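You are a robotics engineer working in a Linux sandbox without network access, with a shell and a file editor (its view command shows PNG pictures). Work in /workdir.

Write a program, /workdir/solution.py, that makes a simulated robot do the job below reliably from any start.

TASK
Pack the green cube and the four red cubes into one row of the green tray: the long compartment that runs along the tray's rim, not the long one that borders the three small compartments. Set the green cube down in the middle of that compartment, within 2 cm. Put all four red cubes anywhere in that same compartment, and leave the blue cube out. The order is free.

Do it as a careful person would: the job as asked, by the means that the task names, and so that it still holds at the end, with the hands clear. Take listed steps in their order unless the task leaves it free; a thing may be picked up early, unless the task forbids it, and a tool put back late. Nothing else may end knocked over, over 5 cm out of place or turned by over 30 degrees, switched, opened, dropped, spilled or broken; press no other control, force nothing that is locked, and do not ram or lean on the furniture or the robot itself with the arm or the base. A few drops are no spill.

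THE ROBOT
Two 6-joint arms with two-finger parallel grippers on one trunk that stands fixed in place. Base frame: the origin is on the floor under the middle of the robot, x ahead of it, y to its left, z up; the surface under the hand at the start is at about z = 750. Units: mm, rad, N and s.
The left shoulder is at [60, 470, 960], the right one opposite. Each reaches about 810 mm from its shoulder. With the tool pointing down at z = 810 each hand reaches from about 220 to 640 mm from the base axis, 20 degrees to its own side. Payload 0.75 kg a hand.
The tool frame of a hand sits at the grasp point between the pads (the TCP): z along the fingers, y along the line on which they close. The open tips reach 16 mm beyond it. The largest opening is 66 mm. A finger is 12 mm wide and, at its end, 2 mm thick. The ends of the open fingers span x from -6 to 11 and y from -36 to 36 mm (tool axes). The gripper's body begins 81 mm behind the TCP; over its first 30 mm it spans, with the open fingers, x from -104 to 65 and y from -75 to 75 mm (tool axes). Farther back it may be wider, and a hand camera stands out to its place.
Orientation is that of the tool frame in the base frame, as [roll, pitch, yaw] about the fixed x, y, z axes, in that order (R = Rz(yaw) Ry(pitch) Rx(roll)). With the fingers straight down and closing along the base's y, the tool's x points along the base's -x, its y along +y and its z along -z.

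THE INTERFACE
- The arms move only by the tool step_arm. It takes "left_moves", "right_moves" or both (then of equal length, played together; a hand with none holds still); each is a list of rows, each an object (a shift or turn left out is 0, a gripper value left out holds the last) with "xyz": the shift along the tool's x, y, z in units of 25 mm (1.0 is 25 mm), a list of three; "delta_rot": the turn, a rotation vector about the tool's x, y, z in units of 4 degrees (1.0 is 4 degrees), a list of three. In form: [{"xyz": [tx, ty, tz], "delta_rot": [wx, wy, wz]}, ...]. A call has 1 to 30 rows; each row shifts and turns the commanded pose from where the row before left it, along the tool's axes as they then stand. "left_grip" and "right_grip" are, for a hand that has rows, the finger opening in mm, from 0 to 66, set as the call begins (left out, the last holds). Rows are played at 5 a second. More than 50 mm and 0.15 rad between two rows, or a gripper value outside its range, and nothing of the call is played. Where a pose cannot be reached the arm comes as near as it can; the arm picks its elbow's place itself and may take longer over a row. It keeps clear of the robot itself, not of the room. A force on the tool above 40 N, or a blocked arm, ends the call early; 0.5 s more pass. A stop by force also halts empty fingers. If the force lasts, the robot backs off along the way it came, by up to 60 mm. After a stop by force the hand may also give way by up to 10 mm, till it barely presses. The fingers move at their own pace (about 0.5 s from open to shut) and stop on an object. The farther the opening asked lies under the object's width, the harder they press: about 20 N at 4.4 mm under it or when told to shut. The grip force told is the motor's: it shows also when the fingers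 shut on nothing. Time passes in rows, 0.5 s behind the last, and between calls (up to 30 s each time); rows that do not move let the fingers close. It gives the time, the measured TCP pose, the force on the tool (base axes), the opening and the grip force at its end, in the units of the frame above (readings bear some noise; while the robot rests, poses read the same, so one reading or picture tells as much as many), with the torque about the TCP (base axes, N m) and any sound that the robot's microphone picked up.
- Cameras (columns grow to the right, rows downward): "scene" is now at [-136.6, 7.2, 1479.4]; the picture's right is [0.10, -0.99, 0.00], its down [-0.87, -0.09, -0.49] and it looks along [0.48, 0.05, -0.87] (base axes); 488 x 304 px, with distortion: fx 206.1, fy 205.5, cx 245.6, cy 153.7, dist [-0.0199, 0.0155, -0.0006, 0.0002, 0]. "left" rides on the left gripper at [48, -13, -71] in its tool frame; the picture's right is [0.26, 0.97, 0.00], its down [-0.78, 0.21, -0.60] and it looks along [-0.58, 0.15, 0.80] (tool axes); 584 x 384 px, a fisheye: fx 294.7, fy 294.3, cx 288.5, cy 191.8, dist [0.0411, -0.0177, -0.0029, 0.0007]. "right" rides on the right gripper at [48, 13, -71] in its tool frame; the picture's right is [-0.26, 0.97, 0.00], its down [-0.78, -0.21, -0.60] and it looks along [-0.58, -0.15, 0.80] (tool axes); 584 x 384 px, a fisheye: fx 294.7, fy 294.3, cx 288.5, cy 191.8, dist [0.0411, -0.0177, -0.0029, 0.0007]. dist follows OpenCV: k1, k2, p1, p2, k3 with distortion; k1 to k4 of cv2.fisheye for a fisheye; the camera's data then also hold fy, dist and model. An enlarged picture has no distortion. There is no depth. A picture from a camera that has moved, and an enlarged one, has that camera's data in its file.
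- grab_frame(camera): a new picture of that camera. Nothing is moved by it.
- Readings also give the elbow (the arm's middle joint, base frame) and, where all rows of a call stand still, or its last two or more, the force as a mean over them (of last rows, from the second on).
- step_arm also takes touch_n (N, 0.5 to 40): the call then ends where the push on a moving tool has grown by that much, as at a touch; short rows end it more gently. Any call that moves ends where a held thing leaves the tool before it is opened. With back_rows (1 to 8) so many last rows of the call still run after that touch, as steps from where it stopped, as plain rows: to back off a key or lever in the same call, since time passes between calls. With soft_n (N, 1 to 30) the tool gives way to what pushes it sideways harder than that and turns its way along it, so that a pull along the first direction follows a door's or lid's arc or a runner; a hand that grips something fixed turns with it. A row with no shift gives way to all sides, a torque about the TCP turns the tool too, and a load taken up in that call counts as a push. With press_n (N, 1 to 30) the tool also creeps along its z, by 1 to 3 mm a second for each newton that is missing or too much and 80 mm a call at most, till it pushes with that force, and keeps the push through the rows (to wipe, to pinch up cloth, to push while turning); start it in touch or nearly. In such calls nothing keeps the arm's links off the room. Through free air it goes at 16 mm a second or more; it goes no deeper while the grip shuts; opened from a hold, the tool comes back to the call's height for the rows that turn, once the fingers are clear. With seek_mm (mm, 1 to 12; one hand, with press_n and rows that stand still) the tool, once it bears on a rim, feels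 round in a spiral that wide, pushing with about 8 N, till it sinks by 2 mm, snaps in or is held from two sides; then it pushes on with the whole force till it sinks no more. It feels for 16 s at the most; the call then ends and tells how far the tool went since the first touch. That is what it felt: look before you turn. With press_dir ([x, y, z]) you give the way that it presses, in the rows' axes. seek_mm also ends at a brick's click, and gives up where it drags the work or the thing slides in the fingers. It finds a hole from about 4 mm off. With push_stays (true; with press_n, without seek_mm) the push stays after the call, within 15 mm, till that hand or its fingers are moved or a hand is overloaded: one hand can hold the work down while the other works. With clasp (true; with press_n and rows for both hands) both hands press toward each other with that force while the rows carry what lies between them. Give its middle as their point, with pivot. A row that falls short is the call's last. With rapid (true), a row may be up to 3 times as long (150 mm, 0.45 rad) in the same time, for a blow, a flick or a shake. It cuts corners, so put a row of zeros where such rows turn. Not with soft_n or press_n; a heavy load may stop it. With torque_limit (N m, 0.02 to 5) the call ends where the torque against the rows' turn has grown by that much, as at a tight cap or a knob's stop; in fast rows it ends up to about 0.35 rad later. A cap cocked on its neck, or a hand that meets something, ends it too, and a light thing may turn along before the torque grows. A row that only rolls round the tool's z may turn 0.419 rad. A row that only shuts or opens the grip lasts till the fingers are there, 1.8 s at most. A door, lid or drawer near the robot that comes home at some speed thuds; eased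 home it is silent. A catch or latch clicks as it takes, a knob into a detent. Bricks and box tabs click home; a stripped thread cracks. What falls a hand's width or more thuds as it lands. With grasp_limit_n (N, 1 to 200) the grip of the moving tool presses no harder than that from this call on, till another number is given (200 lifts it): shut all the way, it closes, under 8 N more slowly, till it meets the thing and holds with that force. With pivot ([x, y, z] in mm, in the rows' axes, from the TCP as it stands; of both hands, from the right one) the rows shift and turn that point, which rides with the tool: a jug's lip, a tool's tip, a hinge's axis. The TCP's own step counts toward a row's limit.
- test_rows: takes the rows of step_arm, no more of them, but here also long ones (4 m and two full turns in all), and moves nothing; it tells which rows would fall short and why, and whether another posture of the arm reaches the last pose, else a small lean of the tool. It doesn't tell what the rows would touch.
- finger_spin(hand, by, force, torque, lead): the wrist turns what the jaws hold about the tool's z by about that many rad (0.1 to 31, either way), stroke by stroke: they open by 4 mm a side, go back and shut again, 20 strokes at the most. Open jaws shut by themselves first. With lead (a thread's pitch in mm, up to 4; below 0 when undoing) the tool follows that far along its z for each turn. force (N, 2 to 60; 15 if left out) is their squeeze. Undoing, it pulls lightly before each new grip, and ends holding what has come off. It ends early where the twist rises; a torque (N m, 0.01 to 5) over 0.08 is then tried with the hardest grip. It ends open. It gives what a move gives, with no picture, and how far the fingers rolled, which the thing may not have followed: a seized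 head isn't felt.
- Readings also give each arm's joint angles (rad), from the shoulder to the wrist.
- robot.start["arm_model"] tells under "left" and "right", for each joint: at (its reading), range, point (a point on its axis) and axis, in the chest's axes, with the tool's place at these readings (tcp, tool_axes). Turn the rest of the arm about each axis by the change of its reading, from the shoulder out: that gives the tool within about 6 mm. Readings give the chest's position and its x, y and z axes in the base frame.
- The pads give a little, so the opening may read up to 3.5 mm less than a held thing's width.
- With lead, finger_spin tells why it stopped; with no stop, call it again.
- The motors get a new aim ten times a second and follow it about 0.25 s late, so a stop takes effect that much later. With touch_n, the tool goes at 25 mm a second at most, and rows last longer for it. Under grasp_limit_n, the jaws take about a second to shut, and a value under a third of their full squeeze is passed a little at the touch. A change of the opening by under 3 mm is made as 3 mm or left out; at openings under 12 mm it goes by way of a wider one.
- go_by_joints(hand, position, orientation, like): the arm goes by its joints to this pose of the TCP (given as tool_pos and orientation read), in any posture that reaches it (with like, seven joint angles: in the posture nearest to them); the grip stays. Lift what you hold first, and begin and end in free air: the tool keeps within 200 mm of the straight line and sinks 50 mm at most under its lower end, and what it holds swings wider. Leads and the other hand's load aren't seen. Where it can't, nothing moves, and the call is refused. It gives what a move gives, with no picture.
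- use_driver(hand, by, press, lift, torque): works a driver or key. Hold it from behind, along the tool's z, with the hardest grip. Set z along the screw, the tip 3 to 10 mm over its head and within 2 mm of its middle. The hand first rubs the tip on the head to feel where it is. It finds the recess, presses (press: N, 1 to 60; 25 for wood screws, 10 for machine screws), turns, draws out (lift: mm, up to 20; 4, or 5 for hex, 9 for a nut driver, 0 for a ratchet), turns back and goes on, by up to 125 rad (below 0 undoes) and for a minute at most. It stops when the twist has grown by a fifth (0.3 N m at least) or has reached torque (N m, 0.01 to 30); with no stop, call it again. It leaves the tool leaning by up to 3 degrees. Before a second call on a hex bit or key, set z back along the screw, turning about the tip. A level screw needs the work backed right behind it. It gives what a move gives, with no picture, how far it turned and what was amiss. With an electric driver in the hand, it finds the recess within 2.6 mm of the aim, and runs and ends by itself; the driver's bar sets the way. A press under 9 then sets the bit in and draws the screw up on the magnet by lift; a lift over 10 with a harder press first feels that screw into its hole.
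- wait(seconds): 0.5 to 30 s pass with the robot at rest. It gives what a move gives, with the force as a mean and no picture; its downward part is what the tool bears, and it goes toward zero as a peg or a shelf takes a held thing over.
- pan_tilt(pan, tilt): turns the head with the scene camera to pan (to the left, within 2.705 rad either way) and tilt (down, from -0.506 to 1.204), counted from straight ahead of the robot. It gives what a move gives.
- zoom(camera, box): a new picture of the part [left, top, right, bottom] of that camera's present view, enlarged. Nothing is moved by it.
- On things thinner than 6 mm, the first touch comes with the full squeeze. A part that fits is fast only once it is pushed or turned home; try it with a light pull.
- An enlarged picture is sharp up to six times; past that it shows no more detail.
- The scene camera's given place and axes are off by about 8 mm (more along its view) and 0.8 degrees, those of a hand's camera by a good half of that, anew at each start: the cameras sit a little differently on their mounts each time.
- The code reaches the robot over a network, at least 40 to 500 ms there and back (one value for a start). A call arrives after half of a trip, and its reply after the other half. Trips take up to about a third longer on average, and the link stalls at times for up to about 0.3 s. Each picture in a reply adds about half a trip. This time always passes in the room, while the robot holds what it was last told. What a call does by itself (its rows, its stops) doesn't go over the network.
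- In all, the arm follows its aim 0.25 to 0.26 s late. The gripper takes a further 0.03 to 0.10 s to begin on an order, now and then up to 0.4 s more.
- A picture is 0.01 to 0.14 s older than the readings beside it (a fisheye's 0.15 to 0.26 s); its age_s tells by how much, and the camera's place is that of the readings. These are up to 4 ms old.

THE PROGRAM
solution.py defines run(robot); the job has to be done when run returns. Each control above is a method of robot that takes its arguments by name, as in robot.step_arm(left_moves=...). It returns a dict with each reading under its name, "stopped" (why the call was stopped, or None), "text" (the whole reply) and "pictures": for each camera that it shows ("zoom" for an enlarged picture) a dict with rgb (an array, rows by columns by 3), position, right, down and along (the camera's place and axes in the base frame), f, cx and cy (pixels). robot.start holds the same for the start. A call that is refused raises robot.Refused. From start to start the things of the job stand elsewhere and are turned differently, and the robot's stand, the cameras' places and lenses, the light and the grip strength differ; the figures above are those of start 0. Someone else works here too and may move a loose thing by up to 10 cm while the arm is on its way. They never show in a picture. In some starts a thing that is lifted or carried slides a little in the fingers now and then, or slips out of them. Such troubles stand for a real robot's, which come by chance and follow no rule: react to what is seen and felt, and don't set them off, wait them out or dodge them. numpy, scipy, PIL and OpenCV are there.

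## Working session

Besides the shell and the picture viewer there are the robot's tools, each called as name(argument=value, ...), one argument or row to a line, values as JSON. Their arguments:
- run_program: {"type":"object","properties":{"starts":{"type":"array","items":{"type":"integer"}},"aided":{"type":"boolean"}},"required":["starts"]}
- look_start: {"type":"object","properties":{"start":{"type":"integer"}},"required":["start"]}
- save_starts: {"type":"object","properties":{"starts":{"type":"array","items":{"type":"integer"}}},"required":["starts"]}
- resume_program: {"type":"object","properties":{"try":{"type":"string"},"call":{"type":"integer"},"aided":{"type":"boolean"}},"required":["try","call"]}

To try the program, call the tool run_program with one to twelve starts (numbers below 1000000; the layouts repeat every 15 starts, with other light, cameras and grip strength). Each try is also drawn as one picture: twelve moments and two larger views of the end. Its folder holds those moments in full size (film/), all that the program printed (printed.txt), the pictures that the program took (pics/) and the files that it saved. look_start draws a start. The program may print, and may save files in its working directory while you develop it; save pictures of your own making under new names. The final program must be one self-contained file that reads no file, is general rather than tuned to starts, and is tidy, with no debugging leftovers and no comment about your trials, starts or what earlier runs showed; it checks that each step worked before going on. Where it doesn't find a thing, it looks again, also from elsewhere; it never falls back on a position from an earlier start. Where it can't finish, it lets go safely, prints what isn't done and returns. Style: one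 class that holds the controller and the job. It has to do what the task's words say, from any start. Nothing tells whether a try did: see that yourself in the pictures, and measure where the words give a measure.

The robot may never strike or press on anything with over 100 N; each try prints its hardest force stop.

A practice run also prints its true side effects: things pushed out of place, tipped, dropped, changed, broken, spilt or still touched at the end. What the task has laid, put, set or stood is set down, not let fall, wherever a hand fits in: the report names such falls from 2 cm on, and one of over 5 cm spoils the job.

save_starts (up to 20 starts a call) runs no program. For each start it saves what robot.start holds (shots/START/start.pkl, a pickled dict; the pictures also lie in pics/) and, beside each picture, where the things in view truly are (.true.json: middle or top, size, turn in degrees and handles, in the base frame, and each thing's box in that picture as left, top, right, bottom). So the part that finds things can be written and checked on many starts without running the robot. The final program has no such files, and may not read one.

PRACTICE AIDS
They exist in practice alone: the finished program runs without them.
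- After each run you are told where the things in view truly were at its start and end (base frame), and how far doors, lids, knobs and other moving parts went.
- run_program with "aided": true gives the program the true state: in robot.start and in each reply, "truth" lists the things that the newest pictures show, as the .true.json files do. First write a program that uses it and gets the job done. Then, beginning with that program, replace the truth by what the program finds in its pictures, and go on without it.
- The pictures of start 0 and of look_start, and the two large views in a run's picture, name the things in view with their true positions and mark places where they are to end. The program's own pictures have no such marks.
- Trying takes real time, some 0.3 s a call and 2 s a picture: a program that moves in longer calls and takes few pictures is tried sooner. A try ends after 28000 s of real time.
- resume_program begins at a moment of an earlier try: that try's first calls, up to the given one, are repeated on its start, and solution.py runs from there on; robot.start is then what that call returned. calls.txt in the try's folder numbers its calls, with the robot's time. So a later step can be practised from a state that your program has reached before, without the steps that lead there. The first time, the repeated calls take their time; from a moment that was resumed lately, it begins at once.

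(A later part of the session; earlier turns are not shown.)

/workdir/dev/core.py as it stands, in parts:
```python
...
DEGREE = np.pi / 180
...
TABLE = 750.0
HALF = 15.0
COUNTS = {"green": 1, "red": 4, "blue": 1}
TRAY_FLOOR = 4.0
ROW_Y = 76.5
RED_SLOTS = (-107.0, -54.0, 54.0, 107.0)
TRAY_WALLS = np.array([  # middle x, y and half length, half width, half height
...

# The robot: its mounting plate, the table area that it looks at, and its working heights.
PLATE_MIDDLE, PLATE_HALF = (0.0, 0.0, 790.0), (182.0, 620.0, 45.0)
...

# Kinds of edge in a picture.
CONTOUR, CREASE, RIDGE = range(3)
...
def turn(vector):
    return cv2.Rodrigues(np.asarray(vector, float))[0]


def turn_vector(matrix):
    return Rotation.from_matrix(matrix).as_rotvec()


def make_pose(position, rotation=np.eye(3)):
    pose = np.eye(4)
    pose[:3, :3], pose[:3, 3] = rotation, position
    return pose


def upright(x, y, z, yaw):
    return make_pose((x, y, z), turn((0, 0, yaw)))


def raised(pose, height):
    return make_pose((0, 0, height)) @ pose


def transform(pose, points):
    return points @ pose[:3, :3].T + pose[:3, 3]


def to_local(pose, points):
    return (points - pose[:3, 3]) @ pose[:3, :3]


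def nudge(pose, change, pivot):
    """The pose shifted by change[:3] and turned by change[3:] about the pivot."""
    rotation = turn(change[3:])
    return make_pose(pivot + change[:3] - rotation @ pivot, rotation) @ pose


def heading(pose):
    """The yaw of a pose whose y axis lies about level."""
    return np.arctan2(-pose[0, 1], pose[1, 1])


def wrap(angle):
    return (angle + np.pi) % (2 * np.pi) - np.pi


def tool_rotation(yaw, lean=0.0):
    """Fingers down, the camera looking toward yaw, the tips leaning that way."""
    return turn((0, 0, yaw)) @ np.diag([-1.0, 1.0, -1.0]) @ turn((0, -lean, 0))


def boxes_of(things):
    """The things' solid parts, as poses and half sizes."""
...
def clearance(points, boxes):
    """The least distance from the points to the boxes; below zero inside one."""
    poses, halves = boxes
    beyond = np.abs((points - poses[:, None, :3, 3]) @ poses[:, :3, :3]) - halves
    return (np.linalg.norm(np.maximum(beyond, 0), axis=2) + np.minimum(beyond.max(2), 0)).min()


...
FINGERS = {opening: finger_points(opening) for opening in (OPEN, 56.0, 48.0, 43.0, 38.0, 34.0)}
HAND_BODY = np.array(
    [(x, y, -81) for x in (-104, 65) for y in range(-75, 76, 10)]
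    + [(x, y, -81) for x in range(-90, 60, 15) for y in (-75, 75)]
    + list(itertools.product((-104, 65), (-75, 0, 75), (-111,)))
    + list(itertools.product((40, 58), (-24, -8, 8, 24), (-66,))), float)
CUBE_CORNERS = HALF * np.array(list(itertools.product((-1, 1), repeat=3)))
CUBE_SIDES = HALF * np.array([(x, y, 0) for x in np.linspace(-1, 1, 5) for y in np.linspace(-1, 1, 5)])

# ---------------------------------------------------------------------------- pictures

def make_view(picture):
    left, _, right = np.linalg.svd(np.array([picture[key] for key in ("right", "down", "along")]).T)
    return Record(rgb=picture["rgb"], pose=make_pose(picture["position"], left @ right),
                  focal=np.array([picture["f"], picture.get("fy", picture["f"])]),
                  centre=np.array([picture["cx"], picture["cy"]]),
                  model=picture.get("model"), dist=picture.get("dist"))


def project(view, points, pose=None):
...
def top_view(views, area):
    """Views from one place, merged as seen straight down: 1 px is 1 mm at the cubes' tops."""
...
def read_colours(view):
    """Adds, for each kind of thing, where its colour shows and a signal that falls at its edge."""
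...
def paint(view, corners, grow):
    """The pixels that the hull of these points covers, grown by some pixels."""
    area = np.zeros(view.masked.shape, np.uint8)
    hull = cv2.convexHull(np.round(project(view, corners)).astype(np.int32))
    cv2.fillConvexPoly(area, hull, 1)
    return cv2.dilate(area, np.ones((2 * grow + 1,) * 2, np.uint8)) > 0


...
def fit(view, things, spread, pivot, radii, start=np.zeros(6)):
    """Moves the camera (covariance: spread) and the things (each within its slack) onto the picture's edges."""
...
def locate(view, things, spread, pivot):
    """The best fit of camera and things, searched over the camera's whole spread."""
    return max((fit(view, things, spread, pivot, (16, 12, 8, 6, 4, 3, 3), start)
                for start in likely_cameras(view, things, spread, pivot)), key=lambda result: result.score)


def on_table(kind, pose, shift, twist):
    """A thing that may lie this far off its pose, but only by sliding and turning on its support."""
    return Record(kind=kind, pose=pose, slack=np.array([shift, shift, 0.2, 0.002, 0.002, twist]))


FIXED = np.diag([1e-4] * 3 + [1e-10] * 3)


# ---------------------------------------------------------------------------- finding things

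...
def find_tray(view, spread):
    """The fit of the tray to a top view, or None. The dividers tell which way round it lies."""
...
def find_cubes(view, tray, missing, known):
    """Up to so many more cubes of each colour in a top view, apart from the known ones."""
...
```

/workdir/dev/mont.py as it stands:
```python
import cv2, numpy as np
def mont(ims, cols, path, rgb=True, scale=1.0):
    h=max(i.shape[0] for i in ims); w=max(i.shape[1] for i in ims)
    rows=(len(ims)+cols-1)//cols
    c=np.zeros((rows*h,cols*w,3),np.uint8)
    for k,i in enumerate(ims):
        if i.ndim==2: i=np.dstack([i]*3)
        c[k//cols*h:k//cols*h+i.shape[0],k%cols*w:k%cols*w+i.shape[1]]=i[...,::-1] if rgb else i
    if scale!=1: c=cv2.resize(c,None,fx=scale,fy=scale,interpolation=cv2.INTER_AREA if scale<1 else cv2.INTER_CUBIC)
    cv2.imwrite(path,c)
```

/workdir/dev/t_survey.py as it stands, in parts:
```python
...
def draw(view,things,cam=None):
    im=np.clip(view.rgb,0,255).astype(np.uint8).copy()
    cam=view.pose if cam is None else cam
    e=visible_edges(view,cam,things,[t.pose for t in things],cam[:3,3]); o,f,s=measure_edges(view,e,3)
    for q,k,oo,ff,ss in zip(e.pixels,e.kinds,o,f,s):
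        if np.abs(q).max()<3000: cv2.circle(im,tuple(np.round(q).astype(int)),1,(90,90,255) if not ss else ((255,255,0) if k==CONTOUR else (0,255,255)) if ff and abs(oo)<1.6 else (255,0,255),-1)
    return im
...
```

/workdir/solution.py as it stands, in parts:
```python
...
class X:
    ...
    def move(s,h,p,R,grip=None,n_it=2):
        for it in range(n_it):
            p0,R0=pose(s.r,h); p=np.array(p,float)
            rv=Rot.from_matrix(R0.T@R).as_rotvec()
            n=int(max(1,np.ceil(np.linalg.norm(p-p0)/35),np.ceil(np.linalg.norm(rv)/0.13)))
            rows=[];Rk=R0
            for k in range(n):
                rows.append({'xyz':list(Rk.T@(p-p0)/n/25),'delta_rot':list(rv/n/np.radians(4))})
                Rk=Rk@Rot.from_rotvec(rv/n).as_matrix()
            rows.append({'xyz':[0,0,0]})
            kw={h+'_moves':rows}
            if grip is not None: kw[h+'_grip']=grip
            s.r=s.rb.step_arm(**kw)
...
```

```bash
cd /workdir && python3 - <<'E'
import pickle,json,numpy as np
s=pickle.load(open('shots/0/start.pkl','rb'))
m=s['arm_model']['left']; print(m['range']); print(m['at']); print(m['point']); print(m['axis'])
for n in range(15):
    th={}
    for c in ['scene','left','right']:
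        for t in json.load(open(f'shots/{n}/pics/000_{c}.true.json'))['things']:
            th[(t['name'],tuple(t.get('centre',t.get('top',[0]))))]=t
    s=pickle.load(open(f'shots/{n}/start.pkl','rb'))
    print(n,'L',s['left_tool_pos'],'R',s['right_tool_pos'])
    print('   ',[(k[0][:8],[int(v) for v in k[1]],t.get('yaw')) for k,t in th.items() if k[0]!='cube'])
    print('   ',[(t.get('colour',t.get('color','?'))[0],[int(v) for v in k[1][:2]],t.get('yaw')) for k,t in th.items() if k[0]=='cube'])
print(json.load(open('shots/0/pics/000_scene.true.json'))['things'][:3])
E
```

```text
[[-3.05433, 3.05433], [-1.81514, 1.22173], [0.0, 0.0], [0.03491, 3.10669], [-3.05433, 3.05433], [-1.8326, 2.19911], [-3.05433, 3.05433]]
[0.53913, -0.1028, 0.0, 1.64986, -0.00209, 1.60466, 0.53826]
[[60.0, 470.0, -48.1], [60.0, 470.0, 0.0], [60.0, 470.0, 0.0], [84.4, 455.4, 304.5], [256.0, 352.7, 309.3], [341.8, 301.4, 311.7], [341.0, 302.1, 206.9]]
[[0.0, 0.0, -1.0], [0.5134, 0.8581, 0.0], [0.0, 0.0, 0.0], [0.5134, 0.8581, 0.0], [-0.8579, 0.5133, -0.0237], [0.5134, 0.8582, 0.0021], [0.0076, -0.0069, 0.9999]]
0 L [340.4, 302.8, 1071.8] R [351.6, -42.2, 1023.5]
    [("tray's l", [421, 353, 754], 15.0), ('compartm', [440, 279, 767], 15.0), ('barrel p', [650, -118, 755], 108.0), ('ferrite ', [704, -95, 756], 110.0)]
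    [('?', [285, 30], 57.0), ('?', [426, 89], -96.0), ('?', [424, 51], -90.0), ('?', [424, 12], -88.0), ('?', [426, -27], -87.0), ('?', [570, 40], -90.0)]
1 L [387.0, 157.9, 970.7] R [319.5, -153.0, 1030.2]
    [("tray's l", [447, 270, 754], 27.0), ('compartm', [482, 202, 767], 27.0)]
    [('?', [320, -79], 162.0), ('?', [386, -31], -96.0), ('?', [385, -69], -90.0), ('?', [384, -108], -88.0), ('?', [387, -147], -87.0), ('?', [531, -80], -90.0)]
2 L [353.5, 16.0, 968.7] R [343.0, -239.9, 1015.4]
    [("tray's l", [381, 128, 754], 89.0), ('compartm', [458, 126, 767], 89.0), ('barrel p', [700, -118, 755], 108.0)]
    [('?', [260, -216], -71.0), ('?', [476, -161], -96.0), ('?', [474, -199], -90.0), ('?', [474, -239], -88.0), ('?', [476, -277], -87.0), ('?', [620, -211], -90.0)]
3 L [467.0, 351.0, 1016.5] R [352.9, -21.6, 996.2]
    [("tray's l", [515, 413, 754], -12.0), ('compartm', [498, 338, 767], -12.0), ('read key', [558, 562, 776], None), ('colour r', [580, 580, 765], -90.0), ('barrel p', [700, -118, 755], 108.0)]
    [('?', [239, 62], 110.0), ('?', [476, 107], -96.0), ('?', [474, 68], -90.0), ('?', [474, 29], -88.0), ('?', [476, -10], -87.0), ('?', [620, 57], -90.0)]
4 L [430.1, 295.0, 1045.3] R [353.4, -12.0, 968.6]
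    [("tray's l", [592, 383, 754], -70.0), ('compartm', [520, 357, 767], -70.0)]
    [('?', [295, 68], 160.0), ('?', [526, 111], -96.0), ('?', [524, 72], -90.0), ('?', [524, 33], -88.0), ('?', [526, -6], -87.0), ('?', [670, 61], -90.0)]
5 L [358.9, 263.0, 992.6] R [351.8, -35.2, 968.8]
    [("tray's l", [386, 378, 754], 92.0), ('compartm', [463, 381, 767], 92.0), ('barrel p', [700, -68, 755], 108.0)]
    [('?', [298, 9], 29.0), ('?', [532, 69], -96.0), ('?', [530, 31], -90.0), ('?', [530, -8], -88.0), ('?', [533, -47], -87.0), ('?', [677, 20], -90.0)]
6 L [350.5, 45.0, 968.8] R [401.8, -250.3, 1008.0]
    [("tray's l", [525, -41, 754], 135.0), ('compartm', [579, 13, 767], 135.0), ('barrel p', [411, -508, 755], 63.0), ('ferrite ', [467, -530, 756], 65.0), ('bauble', [744, -465, 1032], -146.0), ('bauble', [733, -506, 1110], -137.0)]
    [('?', [256, 37], 147.0), ('?', [470, -133], -141.0), ('?', [441, -158], -135.0), ('?', [414, -186], -132.0), ('?', [387, -215], -132.0), ('?', [537, -269], -135.0)]
7 L [313.4, 165.6, 1056.6] R [261.9, -124.2, 1074.0]
    [("tray's l", [410, 122, 754], 170.0), ('compartm', [424, 198, 767], 170.0)]
    [('?', [294, -41], 48.0), ('?', [479, 19], -96.0), ('?', [477, -19], -90.0), ('?', [477, -58], -88.0), ('?', [480, -97], -87.0)]
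8 L [316.2, 160.5, 1057.6] R [400.1, -121.0, 969.0]
    [("tray's l", [495, 317, 754], -46.0), ('compartm', [440, 264, 767], -46.0), ('barrel p', [700, -68, 755], 108.0), ('ferrite ', [754, -45, 756], 110.0)]
    [('?', [296, -87], 52.0), ('?', [476, -41], -96.0), ('?', [474, -79], -90.0), ('?', [474, -119], -88.0), ('?', [476, -157], -87.0), ('?', [620, -91], -90.0)]
9 L [339.9, 98.8, 1016.5] R [313.5, -164.6, 1052.0]
    [("tray's l", [411, 153, 754], 85.0), ('compartm', [487, 146, 767], 85.0)]
    [('?', [274, -130], 74.0), ('?', [426, -110], -96.0), ('?', [424, -148], -90.0), ('?', [424, -187], -88.0), ('?', [426, -226], -87.0), ('?', [570, -159], -90.0)]
10 L [318.1, 156.1, 1045.7] R [372.1, -191.3, 1014.8]
    [("tray's l", [456, 249, 754], 24.0), ('compartm', [487, 179, 767], 24.0), ('barrel p', [700, -168, 755], 108.0)]
    [('?', [295, -82], -116.0), ('?', [515, -31], -96.0), ('?', [513, -69], -90.0), ('?', [513, -108], -88.0), ('?', [516, -147], -87.0), ('?', [659, -80], -90.0)]
11 L [331.1, 256.3, 1068.7] R [339.6, -99.3, 1041.3]
    [("tray's l", [532, 272, 754], -84.0), ('compartm', [456, 264, 767], -84.0), ('read key', [558, 512, 776], None)]
    [('?', [230, 19], 154.0), ('?', [476, 72], -96.0), ('?', [474, 34], -90.0), ('?', [474, -6], -88.0), ('?', [476, -44], -87.0), ('?', [620, 22], -90.0)]
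12 L [366.4, 202.0, 1037.7] R [285.8, -48.1, 1042.9]
    [("tray's l", [319, 279, 754], 93.0), ('compartm', [396, 283, 767], 93.0)]
    [('?', [330, -3], -61.0), ('?', [463, 19], -96.0), ('?', [461, -19], -90.0), ('?', [461, -58], -88.0), ('?', [464, -97], -87.0), ('?', [607, -30], -90.0)]
13 L [337.4, 107.5, 1004.6] R [366.5, -202.1, 1033.0]
    [("tray's l", [537, 57, 754], -150.0), ('compartm', [499, 124, 767], -150.0), ('barrel p', [700, -118, 755], 108.0)]
    [('?', [320, -132], 121.0), ('?', [476, -86], -96.0), ('?', [474, -124], -90.0), ('?', [474, -163], -88.0), ('?', [476, -202], -87.0), ('?', [620, -135], -90.0)]
14 L [344.4, 320.4, 1002.4] R [353.6, -13.6, 999.3]
    [("tray's l", [450, 284, 754], 180.0), ('compartm', [450, 361, 767], 180.0), ('read key', [558, 562, 776], None), ('colour r', [580, 580, 765], -90.0), ('barrel p', [700, -118, 755], 108.0)]
    [('?', [297, 137], 39.0), ('?', [476, 180], -96.0), ('?', [474, 142], -90.0), ('?', [474, 102], -88.0), ('?', [476, 64], -87.0), ('?', [620, 131], -90.0)]
[{'name': 'cube', 'centre': [285.0, 30.0, 765.0], 'size': [30.0, 30.0, 30.0], 'yaw': 57.0, 'tilt': 0, 'foot_top_z': [750.0, 780.0], 'box': [247, 142, 258, 154]}, {'name': "tray's long outer compartment", 'top': [421.0, 353.0, 754.0], 'size': [272.0, 58.0], 'yaw': 15.0}, {'name': 'cube', 'centre': [426.0, 89.0, 765.0], 'size': [30.0, 30.0, 30.0], 'yaw': -96.0, 'tilt': 0, 'foot_top_z': [750.0, 780.0], 'box': [237, 113, 246, 124]}]
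```

```bash
cd /workdir/dev && cat > job.py <<'E'


# ---------------------------------------------------------------------------- the arms

def unit(vector):
    return vector / np.linalg.norm(vector)


def wrist_offset(arm, tool):
    return tool[:3, 3] - HAND_LENGTH * tool[:3, 2] - arm.shoulder


def joint_axes(arm, tool):
    """A point on each joint's axis and its direction, for a tool pose with the elbow up."""
    way = wrist_offset(arm, tool)
    across, reach = unit(np.cross((0, 0, 1), way)), np.linalg.norm(way)
    elbow = way / 2 + np.sqrt(max(LINK_LENGTH ** 2 - reach ** 2 / 4, 0)) * np.cross(way / reach, across)
    forearm = unit(way - elbow)
    return (arm.shoulder + np.array([0 * way, 0 * way, elbow, way, way, way]),
            np.array([(0, 0, 1), across, across, forearm, unit(np.cross(forearm, tool[:3, 2])), tool[:3, 2]]))


def error_slopes(arm, tool):
    """How the tool shifts and turns with each of the errors listed in ERROR_SPREAD."""
    points, axes = joint_axes(arm, tool)
    points = np.vstack([points, np.tile(RELAY_MIDDLE, (3, 1))])
    axes = np.vstack([axes, np.eye(3)])
    turns = np.vstack([np.cross(axes, tool[:3, 3] - points).T, axes.T])
    return np.hstack([turns, np.eye(6)[:, :3], linalg.block_diag(tool[:3, :3], tool[:3, :3]), np.eye(6)])


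def true_pose(arm, read):
    return nudge(read, error_slopes(arm, read) @ arm.errors, read[:3, 3])


def motor_pose(arm, true):
    """What the motors read when the tool truly has this pose."""
    read = true
    for _ in range(3):
        read = nudge(true, -error_slopes(arm, read) @ arm.errors, true[:3, 3])
    return read


def unwound_heading(arm, tool):
    """The tool's heading, counted the way round that the wrist can roll."""
    x, y, _ = wrist_offset(arm, tool)
    return np.arctan2(y, x) + wrap(heading(tool) - np.arctan2(y, x))


def rows_between(arm, start, goal):
    """The rows of step_arm along a straight line from one tool pose to another."""
    first, last = unwound_heading(arm, start), unwound_heading(arm, goal)
    tilt = turn((0, 0, -first)) @ start[:3, :3]
    swing = turn_vector(turn((0, 0, -last)) @ goal[:3, :3] @ tilt.T)
    way = goal[:3, 3] - start[:3, 3]
    count = 1 + int(max(np.linalg.norm(way) / ROW_LENGTH, np.hypot(last - first, np.linalg.norm(swing)) / ROW_TURN))
    poses = [make_pose(start[:3, 3] + part * way, turn((0, 0, first + part * (last - first))) @ turn(part * swing) @ tilt)
             for part in np.linspace(0, 1, count + 1)]
    return [{"xyz": (to_local(before, after[:3, 3]) / 25).tolist(),
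             "delta_rot": (turn_vector(before[:3, :3].T @ after[:3, :3]) / (4 * DEGREE)).tolist()}
            for before, after in zip(poses, poses[1:])]


# ---------------------------------------------------------------------------- planning

def tool_at(place, stance):
    """The tool's pose for holding a cube that stands at this place."""
    rotation = tool_rotation(heading(place) + stance.twist, stance.lean)
    return make_pose(place[:3, 3] - GRASP_DEPTH * rotation[:, 2], rotation)


def hovering(tool, height):
    """The tool's pose at a height above; a leaning tool also backs off, to keep the place in sight."""
    back = max(height - LOW, 0)
    return make_pose((0, 0, height - back) - tool[:3, 2] * back / -tool[2, 2]) @ tool


def beyond(value, limit, scale):
    return (max(value - limit, 0) / scale) ** 2


def strain(arm, tool):
    """How hard this pose is for the arm; infinite if it is out of reach."""
    reach = np.linalg.norm(wrist_offset(arm, tool))
    if not 170 < reach < 585:
        return np.inf
    roll = np.arccos(np.clip(joint_axes(arm, tool)[1][4] @ tool[:3, 1], -1, 1))
    if roll > 150 * DEGREE:
        return np.inf
    return beyond(reach, 530, 35) + beyond(240, reach, 50) + beyond(roll, 90 * DEGREE, 50 * DEGREE)


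def crowding(tool, opening, boxes):
    """How tight the room is for the fingers and the gripper's body; infinite if they don't fit."""
    fingers = clearance(transform(tool, FINGERS[opening]), boxes)
    body = transform(tool, HAND_BODY)
    body = min(clearance(body, boxes), body[:, 2].min() - TABLE)
    if fingers < -3 or body < 6:
        return np.inf
    return beyond(7, fingers, 2.5) + beyond(25, body, 10)


def best_stance(arm, place, lean, openings, boxes, failures):
    """The cheapest way for a hand with this lean to take or leave a cube at a place."""
    best = Record(cost=np.inf)
    for twist in np.arange(4) * np.pi / 2:
        stance = Record(arm=arm, place=place, twist=twist, lean=lean)
        tool = tool_at(place, stance)
        cost = strain(arm, tool) + (lean / (40 * DEGREE)) ** 2
        if cost < best.cost:
            cost += 4 * sum(np.exp(-np.linalg.norm(tool[:3, 3] - pose[:3, 3]) / 40 - np.linalg.norm(tool[:3, :3] - pose[:3, :3]))
                            for name, pose in failures if name == arm.name)
            room, stance.opening = min((crowding(tool, opening, boxes) + (openings[0] - opening) / 10, opening)
                                       for opening in openings)
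            stance.cost = cost + room
            best = cheapest([best, stance])
    return best


def cheapest(options):
    return min(options, key=lambda option: option.cost, default=Record(cost=np.inf))


def in_row(tray, cube):
    x, y, _ = to_local(tray.pose, cube.pose[:3, 3])
    return abs(x) < 134 and abs(y - ROW_Y) < 27


def misplaced(tray, cubes):
    """The green and red cubes that are still to be moved."""
    def from_middle(cube):
        return np.linalg.norm(to_local(tray.pose, cube.pose[:3, 3])[:2] - (0, ROW_Y))

    green = [cube for cube in cubes if cube.kind == "green" and from_middle(cube) > GREEN_TOLERANCE]
    return green + [cube for cube in cubes if cube.kind == "red"
                    and (not in_row(tray, cube) or (green and from_middle(cube) < 40))]


def row_places(tray, colour, others):
    """Free places for a cube in the tray's row, each with the cost of its straying from a slot."""
    boxes, places = boxes_of([tray] + others), []
    for slot in (0.0,) if colour == "green" else RED_SLOTS:
        for stray in (0, -4, 4, -8, 8) if colour == "green" else (0, -4, 4, -9, 9, -16, 16, -24, 24):
            place = tray.pose @ make_pose((slot + stray, ROW_Y, TRAY_FLOOR + HALF))
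            if (colour == "green" or abs(slot + stray) > 44) and clearance(transform(place, CUBE_SIDES), boxes) > 6:
                places.append((place, (stray / 6) ** 2))
    return places


def relay_places(view, others):
    """Bare places on the table where a cube can wait for another grasp, each with a cost."""
    boxes, places = boxes_of(others), []
    for x, y in itertools.product(range(-80, 121, 40), range(-160, 161, 40)):
        middle = np.add(RELAY_MIDDLE, (x, y, HALF))
        column, row = np.round(project(view, middle[None])[0]).astype(int)
        room = clearance(middle[None], boxes)
        if room > 62 and view.bare[row - 35:row + 35, column - 35:column + 35].mean() > 0.9:
            places += [(upright(*middle, yaw), beyond(90, room, 30) + beyond(room, 120, 100))
                       for yaw in np.arange(0, 90, 15) * DEGREE]
    return places


# ---------------------------------------------------------------------------- the job

class Packer:
    """The controller of the head and both arms, and the job. A step that fails raises RuntimeError."""

    def __init__(self, robot):
        self.robot, self.reading = robot, robot.start
        self.arms = [self.new_arm(name, side) for name, side in SIDES.items()]
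        self.plate = Record(kind="plate", pose=make_pose(PLATE_MIDDLE))
        self.head_offset = None
        self.table, self.tray, self.cubes = None, None, []
        self.load = None
        self.failures = []

    def new_arm(self, name, side):
        arm = Record(name=name, side=side, shoulder=np.multiply(SHOULDER, (1, side, 1)), parked=False, mount=None,
                     errors=np.zeros(len(ERROR_SPREAD)), spread=np.diag(ERROR_SPREAD ** 2), last_look=np.eye(4))
        arm.told_mount = np.linalg.inv(self.read_pose(arm)) @ make_view(self.reading["pictures"][name]).pose
        return arm

    # Moving

    def read_pose(self, arm):
        rotation = Rotation.from_euler("xyz", self.reading[f"{arm.name}_orientation"]).as_matrix()
        return make_pose(self.reading[f"{arm.name}_tool_pos"], rotation)

    def tool_pose(self, arm):
        return true_pose(arm, self.read_pose(arm))

    def width(self, arm):
        return self.reading[f"{arm.name}_grip_width"]

    def play(self, arm, rows, **options):
        arm.parked = False
        self.reading = self.robot.step_arm(**{f"{arm.name}_moves": rows + [STILL]}, **options)
        if self.load and self.load.arm is arm and self.width(arm) < HELD_WIDTH[0]:
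            self.load = None
            raise RuntimeError("the cube has left the fingers")
        if self.reading["stopped"]:
            raise RuntimeError(f"the {arm.name} arm was stopped: {self.reading['stopped']}")

    def set_grip(self, arm, opening):
        self.play(arm, [STILL] * 3, **{f"{arm.name}_grip": opening})

    def move(self, arm, goal):
        """Goes to a pose in short legs, each aimed anew from where the soft arm has got to."""
        for _ in range(12):
            rows = rows_between(arm, self.read_pose(arm), motor_pose(arm, goal))
            self.play(arm, rows[:LEG_ROWS])
            if len(rows) <= LEG_ROWS:
                return
        raise RuntimeError(f"the {arm.name} arm doesn't get to its goal")

    def settle(self, arm, goal, tolerance):
        """Goes to a pose and takes out what the joints' friction leaves over."""
        for _ in range(4):
            self.move(arm, goal)
            tool = self.tool_pose(arm)
            miss = np.linalg.norm(tool[:3, 3] - goal[:3, 3])
            if miss < tolerance and np.linalg.norm(turn_vector(tool[:3, :3].T @ goal[:3, :3])) < 3 * DEGREE:
                return
        if miss > tolerance + 5:
            raise RuntimeError(f"the {arm.name} hand stays {miss:.0f} mm off its goal")

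    def descend(self, arm, tool):
        for height, tolerance in ((29, 4), (19, 4), (9, 4), (0, 2.5)):
            self.settle(arm, raised(tool, height), tolerance)

    def ascend(self, arm):
        """Rises straight up to the height at which hand and cube clear the tray."""
        tool = self.tool_pose(arm)
        top = TABLE + HALF + GRASP_DEPTH + CARRY - tool[2, 3]
        for height in [height for height in (10, 22, 38) if height < top] + [top] * bool(top > 5):
            self.move(arm, raised(tool, height))

    def park(self, arm):
        """Takes the arm out of the head camera's view. A held cube stays low and over the table."""
        if not arm.parked:
            self.ascend(arm)
            holding = self.load and self.load.arm is arm
            position = HOLD_POSITIONS[arm.name] if holding else np.multiply(PARK_POSITION, (1, arm.side, 1))
            self.move(arm, make_pose(position, tool_rotation(0)))
            arm.parked = True

    # Looking

    def head_views(self, area, rows):
        """Enlarged pictures of the head camera that cover an area of the table."""
        whole = make_view(self.robot.grab_frame(camera="scene")["pictures"]["scene"])
        size, views = np.array(whole.rgb.shape[1::-1]) - 1, []
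        xs, ys = np.linspace(*area[0], rows + 1), np.linspace(*area[1], rows + 1)
        for i, j in itertools.product(range(rows), repeat=2):
            corners = np.array(list(itertools.product((xs[i] - 10, xs[i + 1] + 10), (ys[j] - 10, ys[j + 1] + 10),
                                                      [TABLE + HALF])))
            pixels = np.clip(project(whole, corners), 0, size)
            if np.ptp(pixels, axis=0).min() > 10:
                reply = self.robot.zoom(camera="scene", box=[*pixels.min(0).tolist(), *pixels.max(0).tolist()])
                views.append(make_view(reply["pictures"]["zoom"]))
        return views

    def table_view(self, pan, area, rows):
        """A top view of an area. The first sight of the tray tells how the head camera truly sits."""
        if np.abs(np.subtract(self.reading["head pan, tilt"], (pan, HEAD_TILT))).max() > 0.02:
            self.robot.pan_tilt(pan=pan, tilt=HEAD_TILT)
            self.reading = self.robot.wait(seconds=0.5)
        views = self.head_views(area, rows)
        told = views[0].pose
        if self.head_offset is None:
            found = find_tray(top_view(views, area), HEAD_SPREAD)
            if found:
                self.head_offset = np.linalg.inv(told) @ nudge(told, found.camera, told[:3, 3])
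        for view in views:
            view.pose = told if self.head_offset is None else told @ self.head_offset
        return top_view(views, area)

    def missing(self):
        present = [cube.kind for cube in self.cubes] + ([self.load.kind] if self.load else [])
        return {colour: count - present.count(colour) for colour, count in COUNTS.items()}

    def survey(self):
        """Maps the tray and the cubes, and looks farther round for what doesn't show."""
        for arm in self.arms:
            self.park(arm)
        self.tray, self.cubes = None, []
        for pan, area, rows in HEAD_SEARCH:
            view = self.table_view(pan, area, rows)
            if self.tray is None:
                found = find_tray(view, FIXED)
                if not found:
                    continue
                self.table, self.tray = view, on_table("tray", found.poses[0], 0.7, 0.004)
            self.cubes += find_cubes(view, self.tray, self.missing(), self.cubes)
            if not (self.missing()["red"] or self.missing()["green"]):
                return
        if self.tray is None:
            raise RuntimeError("the tray is not in sight")

    def find_mount(self, arm, view):
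        """Where the hand's camera truly sits, from the open fingers in its picture."""
        view.pose, eye = arm.told_mount, arm.told_mount[:3, 3]
        result = locate(view, [Record(kind="fingers", pose=np.eye(4), slack=RIGID)], MOUNT_SPREAD, eye)
        if result.share[0] < 0.5:
            raise RuntimeError(f"the {arm.name} camera doesn't show its fingers clearly")
        return nudge(arm.told_mount, result.camera, eye)

    def find_load(self, arm, view):
        """Finds how the held cube sits in the fingers, and masks it in the picture."""
        view.pose, load = arm.mount, self.load
        result = locate(view, [Record(kind=load.kind, pose=load.pose, slack=RIGID)], LOAD_SPREAD, load.pose[:3, 3])
        if result.seen[0] >= 8 and result.share[0] > 0.6:
            load.pose = nudge(np.eye(4), result.camera, load.pose[:3, 3])
            load.pose = np.linalg.inv(load.pose) @ result.poses[0]
        view.masked[paint(view, transform(load.pose, CUBE_CORNERS), 5)] = 1

    def look(self, arm, target):
        """Learns the arm's errors from the hand's picture. The target, if any, has to show where it is mapped."""
        view = read_colours(make_view(self.robot.grab_frame(camera=arm.name)["pictures"][arm.name]))
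        read = view.pose @ np.linalg.inv(arm.told_mount)
        if arm.mount is None:
            arm.mount = self.find_mount(arm, view)
        if self.load:
            self.find_load(arm, view)

        # The last six errors are those that no model explains; they fade as the hand moves on.
        kept = np.ones(len(ERROR_SPREAD))
        kept[-6:] = 0.9 * np.exp(-np.linalg.norm(read[:3, 3] - arm.last_look[:3, 3]) / 200
                                 - np.linalg.norm(read[:3, :3] - arm.last_look[:3, :3]))
        arm.errors, arm.last_look = arm.errors * kept, read
        arm.spread = arm.spread * np.outer(kept, kept) + np.diag((1 - kept ** 2) * ERROR_SPREAD ** 2)

        tool, slopes, things = true_pose(arm, read), error_slopes(arm, read), [self.tray] + self.cubes
        view.pose = tool @ arm.mount
        for spread in (arm.spread, arm.spread + np.diag(ERROR_SPREAD ** 2)):
            expected = slopes @ spread @ slopes.T
            result = locate(view, things, expected, tool[:3, 3])
            shown = [seen >= 8 and share > 0.5 for seen, share in zip(result.seen, result.share)]
            if result.share @ result.seen > 0.5 * result.seen.sum() and any(
                    ok for ok, thing in zip(shown, things) if target is None or thing is target):
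                break
        else:
            if target is not None:
                raise RuntimeError(f"the {target.kind} one is not where it was")
            return
        gain = spread @ slopes.T @ np.linalg.inv(expected)
        arm.errors = arm.errors + gain @ result.camera
        arm.spread = spread - gain @ (expected - result.spread) @ gain.T
        for thing, pose, ok in zip(things, result.poses, shown):
            if ok:
                thing.pose = pose

    # Planning

    def stances(self, places, openings, others, holds):
        """For each hold, a pair of arm and lean, the cheapest stance at any of the places."""
        boxes, found = boxes_of([self.tray, self.plate] + others), []
        for arm, lean in holds:
            options = []
            for place, cost in places:
                options.append(best_stance(arm, place, lean, openings, boxes, self.failures))
                options[-1].cost += cost
            found.append(cheapest(options))
        return found

    def plan(self, colour, others, grasps):
        """The cheapest of the grasps with a release to follow it: in the row, or else at a relay place."""
        holds = [(arm, lean) for arm in self.arms for lean in LEANS]
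        own_holds = [(grasp.arm, grasp.lean) for grasp in grasps]
        row = row_places(self.tray, colour, others)
        options = [Record(cost=grasp.cost + release.cost, grasp=grasp, release=release, final=True)
                   for grasp, release in zip(grasps, self.stances(row, RELEASE_OPENINGS, others, own_holds))]
        if cheapest(options).cost > RELAY_COST:
            finals = [final for final in self.stances(row, RELEASE_OPENINGS, others, holds) if final.cost < np.inf]
            final_holds = [(final.arm, final.lean) for final in finals]
            for place in relay_places(self.table, [self.tray, self.plate] + others):
                onward = min([final.cost + grasp.cost for final, grasp
                              in zip(finals, self.stances([place], (OPEN,), others, final_holds))], default=np.inf)
                if onward + RELAY_COST < cheapest(options).cost:
                    options += [Record(cost=grasp.cost + release.cost + onward + RELAY_COST, grasp=grasp,
                                       release=release, final=False)
                                for grasp, release in zip(grasps, self.stances([place], (56.0,), others, own_holds))]
        return cheapest(options)

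    def choose(self):
        """The cheapest move of any cube that is still to be moved."""
        holds, options = [(arm, lean) for arm in self.arms for lean in LEANS], []
        for cube in misplaced(self.tray, self.cubes):
            others = [other for other in self.cubes if other is not cube]
            grasps = self.stances([(cube.pose, 0)], GRASP_OPENINGS, others, holds)
            options.append(self.plan(cube.kind, others, [grasp for grasp in grasps if grasp.cost < np.inf]))
            options[-1].cube = cube
        return cheapest(options)

    # The job

    def pick(self, cube, stance):
        arm = stance.arm
        if self.width(arm) < OPEN - 1:
            self.set_grip(arm, OPEN)
        for height in (HIGH, LOW):
            self.settle(arm, hovering(tool_at(cube.pose, stance), height), 12 if height == HIGH else 6)
            self.look(arm, cube)
        if stance.opening < OPEN:
            self.set_grip(arm, stance.opening)
        self.descend(arm, tool_at(cube.pose, stance))
        self.set_grip(arm, 0)
        if not HELD_WIDTH[0] < self.width(arm) < HELD_WIDTH[1]:
            self.set_grip(arm, stance.opening)
            raise RuntimeError(f"the fingers didn't close on the {cube.kind} cube's faces")
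        self.cubes = [other for other in self.cubes if other is not cube]
        self.load = Record(arm=arm, kind=cube.kind, lean=stance.lean, cost=0.0,
                           pose=np.linalg.inv(tool_at(cube.pose, stance)) @ cube.pose)
        self.ascend(arm)

    def release_pose(self, stance, on_tray):
        """The tool's pose at which the held cube, as it sits in the fingers, stands at the stance's place."""
        place = self.tray.pose @ on_tray
        rotation = tool_at(place, stance)[:3, :3]
        corners = transform(self.load.pose, CUBE_CORNERS) @ rotation.T
        foot = (*corners.mean(0)[:2], corners[:, 2].min())
        return make_pose(place[:3, 3] - (0, 0, HALF) - foot, rotation)

    def put(self, stance, final):
        arm, on_tray = stance.arm, np.linalg.inv(self.tray.pose) @ stance.place
        for height in (CARRY, LOW + 6):
            self.settle(arm, raised(self.release_pose(stance, on_tray), height), 12 if height == CARRY else 6)
            self.look(arm, self.tray if final else None)
        self.descend(arm, self.release_pose(stance, on_tray))
        self.load = None
        self.set_grip(arm, stance.opening)
        self.ascend(arm)

    def advance(self):
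        """Moves one cube to the row or to a relay place."""
        move = self.plan(self.load.kind, self.cubes, [self.load]) if self.load else self.choose()
        if move.cost == np.inf:
            raise RuntimeError("no hand has room to move a cube")
        stance = move.grasp
        try:
            if not self.load:
                self.pick(move.cube, stance)
            stance = move.release
            self.put(stance, move.final)
        except (RuntimeError, self.robot.Refused):
            self.failures.append((stance.arm.name, tool_at(stance.place, stance)))
            raise

    def undone(self):
        """What the last survey shows to be left of the job."""
        if self.tray is None:
            return ["the tray was not found"]
        return ([f"a {cube.kind} cube is not in its place" for cube in misplaced(self.tray, self.cubes)]
                + [f"{self.missing()[colour]} {colour} not found" for colour in ("green", "red") if self.missing()[colour]]
                + [f"a {self.load.kind} cube is in the hand" for _ in range(bool(self.load))]
                + ["the blue cube is in the row" for cube in self.cubes if cube.kind == "blue" and in_row(self.tray, cube)])

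    def run(self):
        setbacks = 0
        for _ in range(MOST_MOVES):
            try:
                self.survey()
                if not self.undone():
                    print("Done: the green cube is in the middle of the row, with the four red ones beside it.")
                    return
                self.advance()
                setbacks = 0
            except (RuntimeError, self.robot.Refused) as setback:
                print(f"Setback: {setback}")
                setbacks += 1
                if setbacks == MOST_SETBACKS:
                    break
        print("Not done: " + "; ".join(self.undone()))


def run(robot):
    Packer(robot).run()
E
python3 - <<'E'
s=open('/workdir/dev/core.py').read()
old=s[s.index('# The robot: its mounting plate'):s.index('# Kinds of edge')]
new='''# The robot's build and its ways of moving.
SIDES = {"left": 1, "right": -1}
SHOULDER, LINK_LENGTH, HAND_LENGTH = (60.0, 470.0, 960.0), 303.0, 200.0
PLATE_MIDDLE, PLATE_HALF = (0.0, 0.0, 790.0), (182.0, 620.0, 45.0)
OPEN, FINGER_TIP = 66.0, 16.0
ROW_LENGTH, ROW_TURN, LEG_ROWS = 28.0, 0.11, 6
STILL = {"xyz": [0.0, 0.0, 0.0]}
HIGH, CARRY, LOW = 95.0, 68.0, 40.0
PARK_POSITION = (300.0, 520.0, 970.0)
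HOLD_POSITIONS = {"left": (290.0, 520.0, 850.0), "right": (290.0, -280.0, 850.0)}
NEAR_AREA, WIDE_AREA = ((170, 800), (-450, 620)), ((150, 850), (-800, 800))
HEAD_TILT = 0.9
HEAD_SEARCH = ((0.12, NEAR_AREA, 2), (-0.15, WIDE_AREA, 3), (0.35, WIDE_AREA, 3))  # pan, area, tiles a side

# Grasps and moves.
GRASP_DEPTH = 10.0
LEANS = np.array([0, 12, -12, 24, -24, 35, -35]) * DEGREE
GRASP_OPENINGS, RELEASE_OPENINGS = (OPEN, 56.0, 48.0, 43.0, 38.0), (43.0, 38.0, 34.0)
HELD_WIDTH = (24.0, 34.0)
RELAY_MIDDLE, RELAY_COST = (340.0, 0.0, TABLE), 6.0
MOST_MOVES, MOST_SETBACKS = 40, 6

# How far things may be from where they are read. The arm's errors: six joints, the map's turn
# and shift, the tool's shift and turn, and a shift and turn that change from pose to pose.
ERROR_SPREAD = np.repeat([0.03, 0.055, 0.02, 10.0, 2.0, 0.008, 2.5, 0.012], 3)
HEAD_SPREAD = np.diag(np.repeat([8.0, 0.014], 3) ** 2)
MOUNT_SPREAD = np.diag(np.repeat([4.0, 0.008], 3) ** 2)
LOAD_SPREAD = np.diag(np.array([4.0, 0.7, 4.0, 0.02, 0.12, 0.02]) ** 2)
RIGID = np.repeat([0.01, 1e-5], 3)
FIXED = np.diag(RIGID ** 2)

'''
s=s.replace(old,new)
s=s.replace("FIXED = np.diag([1e-4] * 3 + [1e-10] * 3)\n\n\n","")
s=s.replace("RED_SLOTS = (-107.0, -54.0, 54.0, 107.0)","RED_SLOTS, GREEN_TOLERANCE = (-104.0, -52.0, 52.0, 104.0), 13.0")
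open('/workdir/dev/core.py','w').write(s)
E
cat > build.sh <<'E'
#!/bin/bash
cd /workdir/dev
cat core.py job.py > prog.py
if [ "$1" = final ]; then cp prog.py ../solution.py; else cat prog.py harness.py > ../solution.py; fi
E
chmod +x build.sh; touch harness.py; ./build.sh
cat > t_look.py <<'E'
from prog import *
import prog,pickle,glob,time,sys
from t_survey import survey,draw,truth
from mont import mont
np.set_printoptions(suppress=True, precision=2, linewidth=160)
class Fake:
    Refused=KeyError
    def __init__(s,st): s.start=st
    def grab_frame(s,camera): return {'pictures':{camera:s.pic}}
last=[]
_loc=prog.locate
def loc(view,things,spread,pivot):
    r=_loc(view,things,spread,pivot); last.append((view,view.pose,[Record(kind=t.kind,pose=p) for t,p in zip(things,r.poses)],r,pivot)); return r
prog.locate=loc
ims=[]
for d in sorted(glob.glob('../runs/005_*/log.pkl')):
    st,L=pickle.load(open(d,'rb')); n=int(d.split('start')[1].split('/')[0])
    v,r,r2,tray,cubes=survey(L)
    f=Fake(st); P=Packer(f); P.tray,P.cubes=tray,cubes
    print('start',n)
    for l in L:
        if l['tag']!='look': continue
        arm=[a for a in P.arms if a.name==l['cam']][0]; f.pic=l['pic']; last.clear(); t0=time.time()
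        try: P.look(arm,None)
        except RuntimeError as e: print('ERR',e)
        for view,pose,th,r,pv in last:
            print('  ',arm.name,th[0].kind,r.camera[:3],r.camera[3:]/DEGREE,'seen',r.seen,'share',r.share,'sd',np.sqrt(np.diag(r.spread))[:3],'%.1fs'%(time.time()-t0))
        im=draw(view,th,nudge(pose,r.camera,pv)); ims.append(im)
    print('    joints',[a.errors[:6]/DEGREE for a in P.arms])
mont(ims[:12],4,'../pics/t.png',scale=.8)
mont(ims[12:24],4,'../pics/t2.png',scale=.8)
mont(ims[24:],4,'../pics/t3.png',scale=.8)
E
python3 t_look.py
```

```text
start 1
   left fingers [-4.88 -0.4   1.85] [ 0.17 -0.14 -0.11] seen [68] share [0.97] sd [0.41 0.61 0.44] 0.2s
   left tray [7.87 1.11 2.37] [-1.69 -0.4   3.12] seen [103   9  28  11   9   0   0] share [1.   1.   0.86 0.64 0.56 0.   0.  ] sd [0.88 1.   0.59] 0.2s
   left tray [ 4.54  5.69 -1.5 ] [-0.08  0.55  0.09] seen [36 42 28  7  2 21 35] share [1.   1.   0.82 1.   1.   1.   1.  ] sd [0.68 0.78 0.55] 0.2s
   right fingers [ 0.08 -3.18 -0.78] [ 0.26 -0.08 -0.05] seen [68] share [0.97] sd [0.42 0.65 0.43] 0.3s
   right tray [11.96 -4.93  9.67] [ 2.65  4.44 -3.88] seen [64 25 32 34 42 42 26] share [0.84 1.   0.72 0.74 0.83 0.62 1.  ] sd [1.18 1.02 1.05] 0.3s
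   right tray [ 5.47 -0.77 -3.76] [0.3  0.02 0.03] seen [90 32 27 18 11  0 42] share [1.   0.84 0.96 1.   1.   0.   0.83] sd [1.05 0.87 0.56] 0.2s
    joints [array([ 1.54, -0.15, -0.04, -1.71, -0.96, -0.74]), array([-1.89, -0.1 , -1.01,  4.06,  1.06,  1.29])]
start 11
   left fingers [ 0.27 -1.06 -1.64] [-0.53 -0.13  0.37] seen [68] share [0.94] sd [0.45 0.65 0.45] 0.2s
   left tray [11.63 -2.93 -0.81] [ 1.74 -2.84 -0.69] seen [88  0 12 14  4 10 16] share [1.   0.   0.83 0.79 1.   1.   1.  ] sd [0.84 1.   0.44] 0.2s
   left tray [2.13 2.96 0.62] [-0.12  0.2  -0.2 ] seen [38 17 12 10 28 30 28] share [1.   1.   1.   1.   0.96 0.97 1.  ] sd [0.73 0.82 0.53] 0.2s
   right fingers [-4.04  4.34  3.57] [-0.14 -0.09  0.08] seen [68] share [1.] sd [0.41 0.61 0.43] 0.2s
   right tray [ 5.31 -3.36  8.02] [ 1.31  0.45 -3.31] seen [40  6 33 24 39 30 42] share [1.   0.33 0.76 0.92 0.9  1.   0.98] sd [1.79 1.38 1.56] 0.2s
   right tray [ 6.66 -4.99 -6.03] [ 0.23 -0.33 -0.5 ] seen [81 42 15  8 29 18  0] share [1.   0.83 1.   0.75 0.97 1.   0.  ] sd [1.38 1.16 0.75] 0.2s
    joints [array([-0.02,  0.02, -0.13,  2.21, -1.48, -0.06]), array([-1.15,  0.09, -0.68,  1.2 , -0.73,  1.57])]
start 12
   left fingers [ 2.13  1.28 -0.28] [ 0.2   0.02 -0.36] seen [68] share [0.91] sd [0.44 0.66 0.44] 0.2s
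   left tray [-7.23 -8.31  0.18] [-0.17 -0.82 -2.03] seen [68 20 11 27  0  0  0] share [1. 1. 1. 1. 0. 0. 0.] sd [0.92 1.07 0.32] 0.2s
   left tray [ 4.69  2.66 -1.29] [ 0.24  0.15 -0.22] seen [40 32 15 11 15 28  0] share [1.   1.   1.   1.   1.   0.93 0.  ] sd [0.8  0.74 0.42] 0.2s
   right fingers [-9.77  4.11  2.6 ] [ 0.26 -0.05 -0.31] seen [68] share [1.] sd [0.4  0.57 0.42] 0.3s
   right tray [ -9.61 -11.38   5.62] [ 0.72  1.67 -0.78] seen [38 42 33 31 42 42 42] share [1.   0.74 0.7  0.9  0.93 1.   0.86] sd [1.45 0.86 1.1 ] 0.3s
   right tray [ 5.25 -6.65 -4.68] [-0.04 -1.   -0.7 ] seen [82 15  7 22 16 30 21] share [1.   1.   1.   1.   0.75 0.8  0.81] sd [1.11 1.01 0.65] 0.2s
    joints [array([-0.43, -0.14,  0.23, -0.08, -0.27,  1.9 ]), array([-0.76, -0.12,  0.08,  1.66,  0.2 , -0.68])]
start 14
   left fingers [-10.48   1.79  -0.13] [-0.45  0.02  0.87] seen [68] share [0.69] sd [0.45 0.61 0.83] 0.2s
   left tray [-5.3  11.9  -9.76] [ 3.84 -0.37  2.  ] seen [69  0  0  0  0  0 12] share [1. 0. 0. 0. 0. 0. 1.] sd [0.95 1.01 0.43] 0.2s
   left tray [-4.52  0.28 -0.09] [-0.23  0.11 -0.09] seen [ 0 14 18 33 42 23 18] share [0.   0.57 0.94 0.67 1.   0.57 1.  ] sd [1.18 1.16 0.83] 0.2s
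   right fingers [ 8.09  0.76 -3.42] [ 0.39  0.06 -0.33] seen [68] share [0.94] sd [0.46 0.72 0.46] 0.2s
   right tray [-5.93  7.85  6.36] [ 1.17 -0.21  2.38] seen [37 42 31 20 16 10 42] share [0.97 0.83 1.   1.   1.   1.   1.  ] sd [2.27 1.66 1.87] 0.2s
   right tray [ 3.48 -5.92 -3.21] [-0.07 -0.38 -0.71] seen [100   0  28  13   4  21  22] share [0.99 0.   0.96 1.   1.   1.   1.  ] sd [1.78 1.77 1.19] 0.2s
    joints [array([-0.1 ,  0.63,  0.66,  2.93, -0.41, -2.91]), array([ 0.37,  0.02, -0.18,  0.8 , -1.39, -1.99])]
start 3
   left fingers [ 1.74  4.38 -3.59] [-0.29  0.03 -0.03] seen [68] share [0.99] sd [0.44 0.66 0.44] 0.2s
   left tray [ 1.61 -1.05  0.09] [ 2.51 -2.15 -3.52] seen [96  0  4 10  0 10 34] share [1.  0.  1.  0.9 0.  1.  1. ] sd [0.82 1.06 0.57] 0.2s
   left tray [2.19 1.36 1.73] [ 0.33 -0.34 -0.06] seen [ 1 32  2 22 18 34 42] share [0.   0.69 0.   1.   1.   0.79 0.79] sd [1.27 1.3  0.72] 0.2s
   right fingers [-5.87 -2.49 -6.54] [-0.03 -0.2   0.07] seen [68] share [1.] sd [0.42 0.6  0.45] 0.2s
   right tray [ 2.98 -8.36  3.87] [-3.66 -1.65  3.74] seen [68 42 24 20 36 30 42] share [0.99 0.9  1.   1.   0.94 0.97 0.93] sd [1.52 1.16 1.22] 0.2s
   right tray [ 3.02 -3.38 -4.11] [-0.3   0.29  0.38] seen [124   3  14   6  29  21   6] share [1.   0.   0.79 1.   0.93 1.   0.83] sd [1.38 1.16 0.86] 0.2s
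    joints [array([-0.75, -0.29,  0.23,  3.04, -0.68,  1.47]), array([ 0.45,  0.26, -0.22, -3.48,  1.24, -2.31])]
start 4
   left fingers [-4.58  0.18 -1.73] [-0.02 -0.11  0.27] seen [68] share [0.9] sd [0.44 0.62 0.44] 0.2s
   left tray [-0.99  3.55  2.39] [-2.2   0.98  0.22] seen [67  0  0  0  0  0 16] share [1. 0. 0. 0. 0. 0. 1.] sd [0.88 1.13 0.87] 0.2s
   left tray [ 1.46  3.84 -0.64] [0.88 0.08 0.24] seen [ 8 26  0  3 36 22 42] share [1.   0.88 0.   1.   0.94 0.95 0.88] sd [1.11 1.19 0.97] 0.2s
   right fingers [-2.84  0.81  1.12] [ 0.24 -0.12 -0.17] seen [68] share [1.] sd [0.42 0.62 0.44] 0.2s
   right tray [-6.36 -0.49 10.24] [ 1.98  1.12 -0.61] seen [63 42 27 37 30 21 42] share [1.   1.   0.81 0.92 0.93 0.9  1.  ] sd [1.69 1.25 1.38] 0.2s
   right tray [ 4.38 -8.16 -4.81] [-0.18 -0.31 -0.53] seen [124   5  16  29  28  15   0] share [0.95 0.8  1.   1.   0.82 0.93 0.  ] sd [1.5  1.36 0.94] 0.2s
    joints [array([ 0.87, -0.31,  0.39, -1.83,  0.62,  1.08]), array([-0.47, -0.15, -0.27,  1.89, -0.8 , -0.46])]
start 5
   left fingers [-10.95  -5.64   8.72] [-0.07  0.04  0.2 ] seen [68] share [0.87] sd [0.42 0.56 0.43] 0.2s
   left tray [-14.88  10.82   2.21] [-2.42  1.26 -0.75] seen [86  0  0  0  0  0 29] share [1. 0. 0. 0. 0. 0. 1.] sd [0.88 1.05 0.45] 0.2s
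   left tray [ 3.84  4.81 -3.06] [0.26 0.04 0.07] seen [ 0  7  3  1 22 29 20] share [0.   1.   1.   1.   1.   0.97 1.  ] sd [1.89 2.09 1.59] 0.2s
   right fingers [ 1.48 -3.51  2.04] [0.07 0.04 0.06] seen [68] share [1.] sd [0.43 0.65 0.42] 0.2s
   right tray [-3.69  3.3   5.18] [-0.79  2.15  0.2 ] seen [41 42 31 23 41 30 42] share [1.   1.   0.77 0.83 0.9  0.97 0.98] sd [1.72 1.06 1.33] 0.2s
   right tray [ 4.45 -2.26 -3.55] [0.03 0.43 0.51] seen [124  35  13  15  25  28  20] share [1.   1.   1.   0.93 1.   0.86 1.  ] sd [1.25 1.01 0.66] 0.2s
    joints [array([ 1.22, -0.56,  0.84, -1.89,  1.14,  2.93]), array([ 0.16,  0.33, -0.66,  0.95,  1.59, -0.1 ])]
start 7
   left fingers [ 0.76 -3.05 -0.04] [-0.07  0.06 -0.21] seen [68] share [1.] sd [0.43 0.63 0.44] 0.2s
   left tray [10.7  16.47  0.91] [ 1.19 -0.33  0.74] seen [75  0 10 11  6  7 10] share [1.   0.   1.   0.91 1.   1.   1.  ] sd [0.9  1.   0.43] 0.2s
   left tray [ 1.67  4.57 -1.44] [-0.14 -0.11  0.03] seen [40 15 16 15  8 28  0] share [1.   1.   1.   1.   1.   0.96 0.  ] sd [1.2  0.79 0.47] 0.2s
   right fingers [-0.22  5.16  2.49] [ 0.05 -0.07 -0.26] seen [68] share [0.99] sd [0.43 0.64 0.44] 0.2s
   right tray [16.08  4.4   5.26] [-0.41  2.76  2.81] seen [77 32 28 40 31 42 42] share [0.99 1.   0.75 0.8  0.94 1.   0.81] sd [1.5  0.92 0.92] 0.2s
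   right tray [ 6.45  1.27 -1.63] [0.97 0.81 0.58] seen [77 42 13 16 22 31 35] share [1.   1.   0.62 1.   1.   0.9  1.  ] sd [1.07 0.93 0.54] 0.2s
    joints [array([1.51, 0.  , 0.26, 1.03, 0.13, 0.39]), array([-0.51,  0.51, -1.43,  1.55,  1.98, -2.43])]
start 8
   left fingers [-5.56 -5.32 -5.38] [ 0.17 -0.24 -0.51] seen [68] share [0.93] sd [0.43 0.6  0.48] 0.2s
   left tray [-12.38  -5.74   2.39] [-0.61 -0.36  1.17] seen [76  0  9  3  0  0  0] share [1. 0. 1. 1. 0. 0. 0.] sd [0.93 1.09 0.47] 0.2s
   left tray [ 0.33  2.28 -0.87] [-0.61  0.48  0.09] seen [27 19 29 15 14 28  0] share [1.   0.95 1.   1.   1.   0.96 0.  ] sd [0.92 0.89 0.76] 0.2s
   right fingers [0.39 3.   0.85] [-0.19  0.05  0.4 ] seen [68] share [0.99] sd [0.43 0.65 0.45] 0.2s
   right tray [-16.78  -6.6    4.77] [ 1.75  1.47 -4.86] seen [56  0 42 42 42 42 19] share [0.98 0.   0.74 1.   1.   0.76 1.  ] sd [1.33 1.17 1.15] 0.2s
   right tray [ 3.65 -7.34 -3.79] [-0.24 -0.93 -0.98] seen [86 32 21 16 20  8 42] share [1. 1. 1. 1. 1. 1. 1.] sd [0.91 0.83 0.45] 0.1s
    joints [array([-0.38, -0.37,  0.3 , -1.23, -0.16, -0.8 ]), array([-0.75, -0.21,  0.43,  2.48, -0.71,  2.59])]
```

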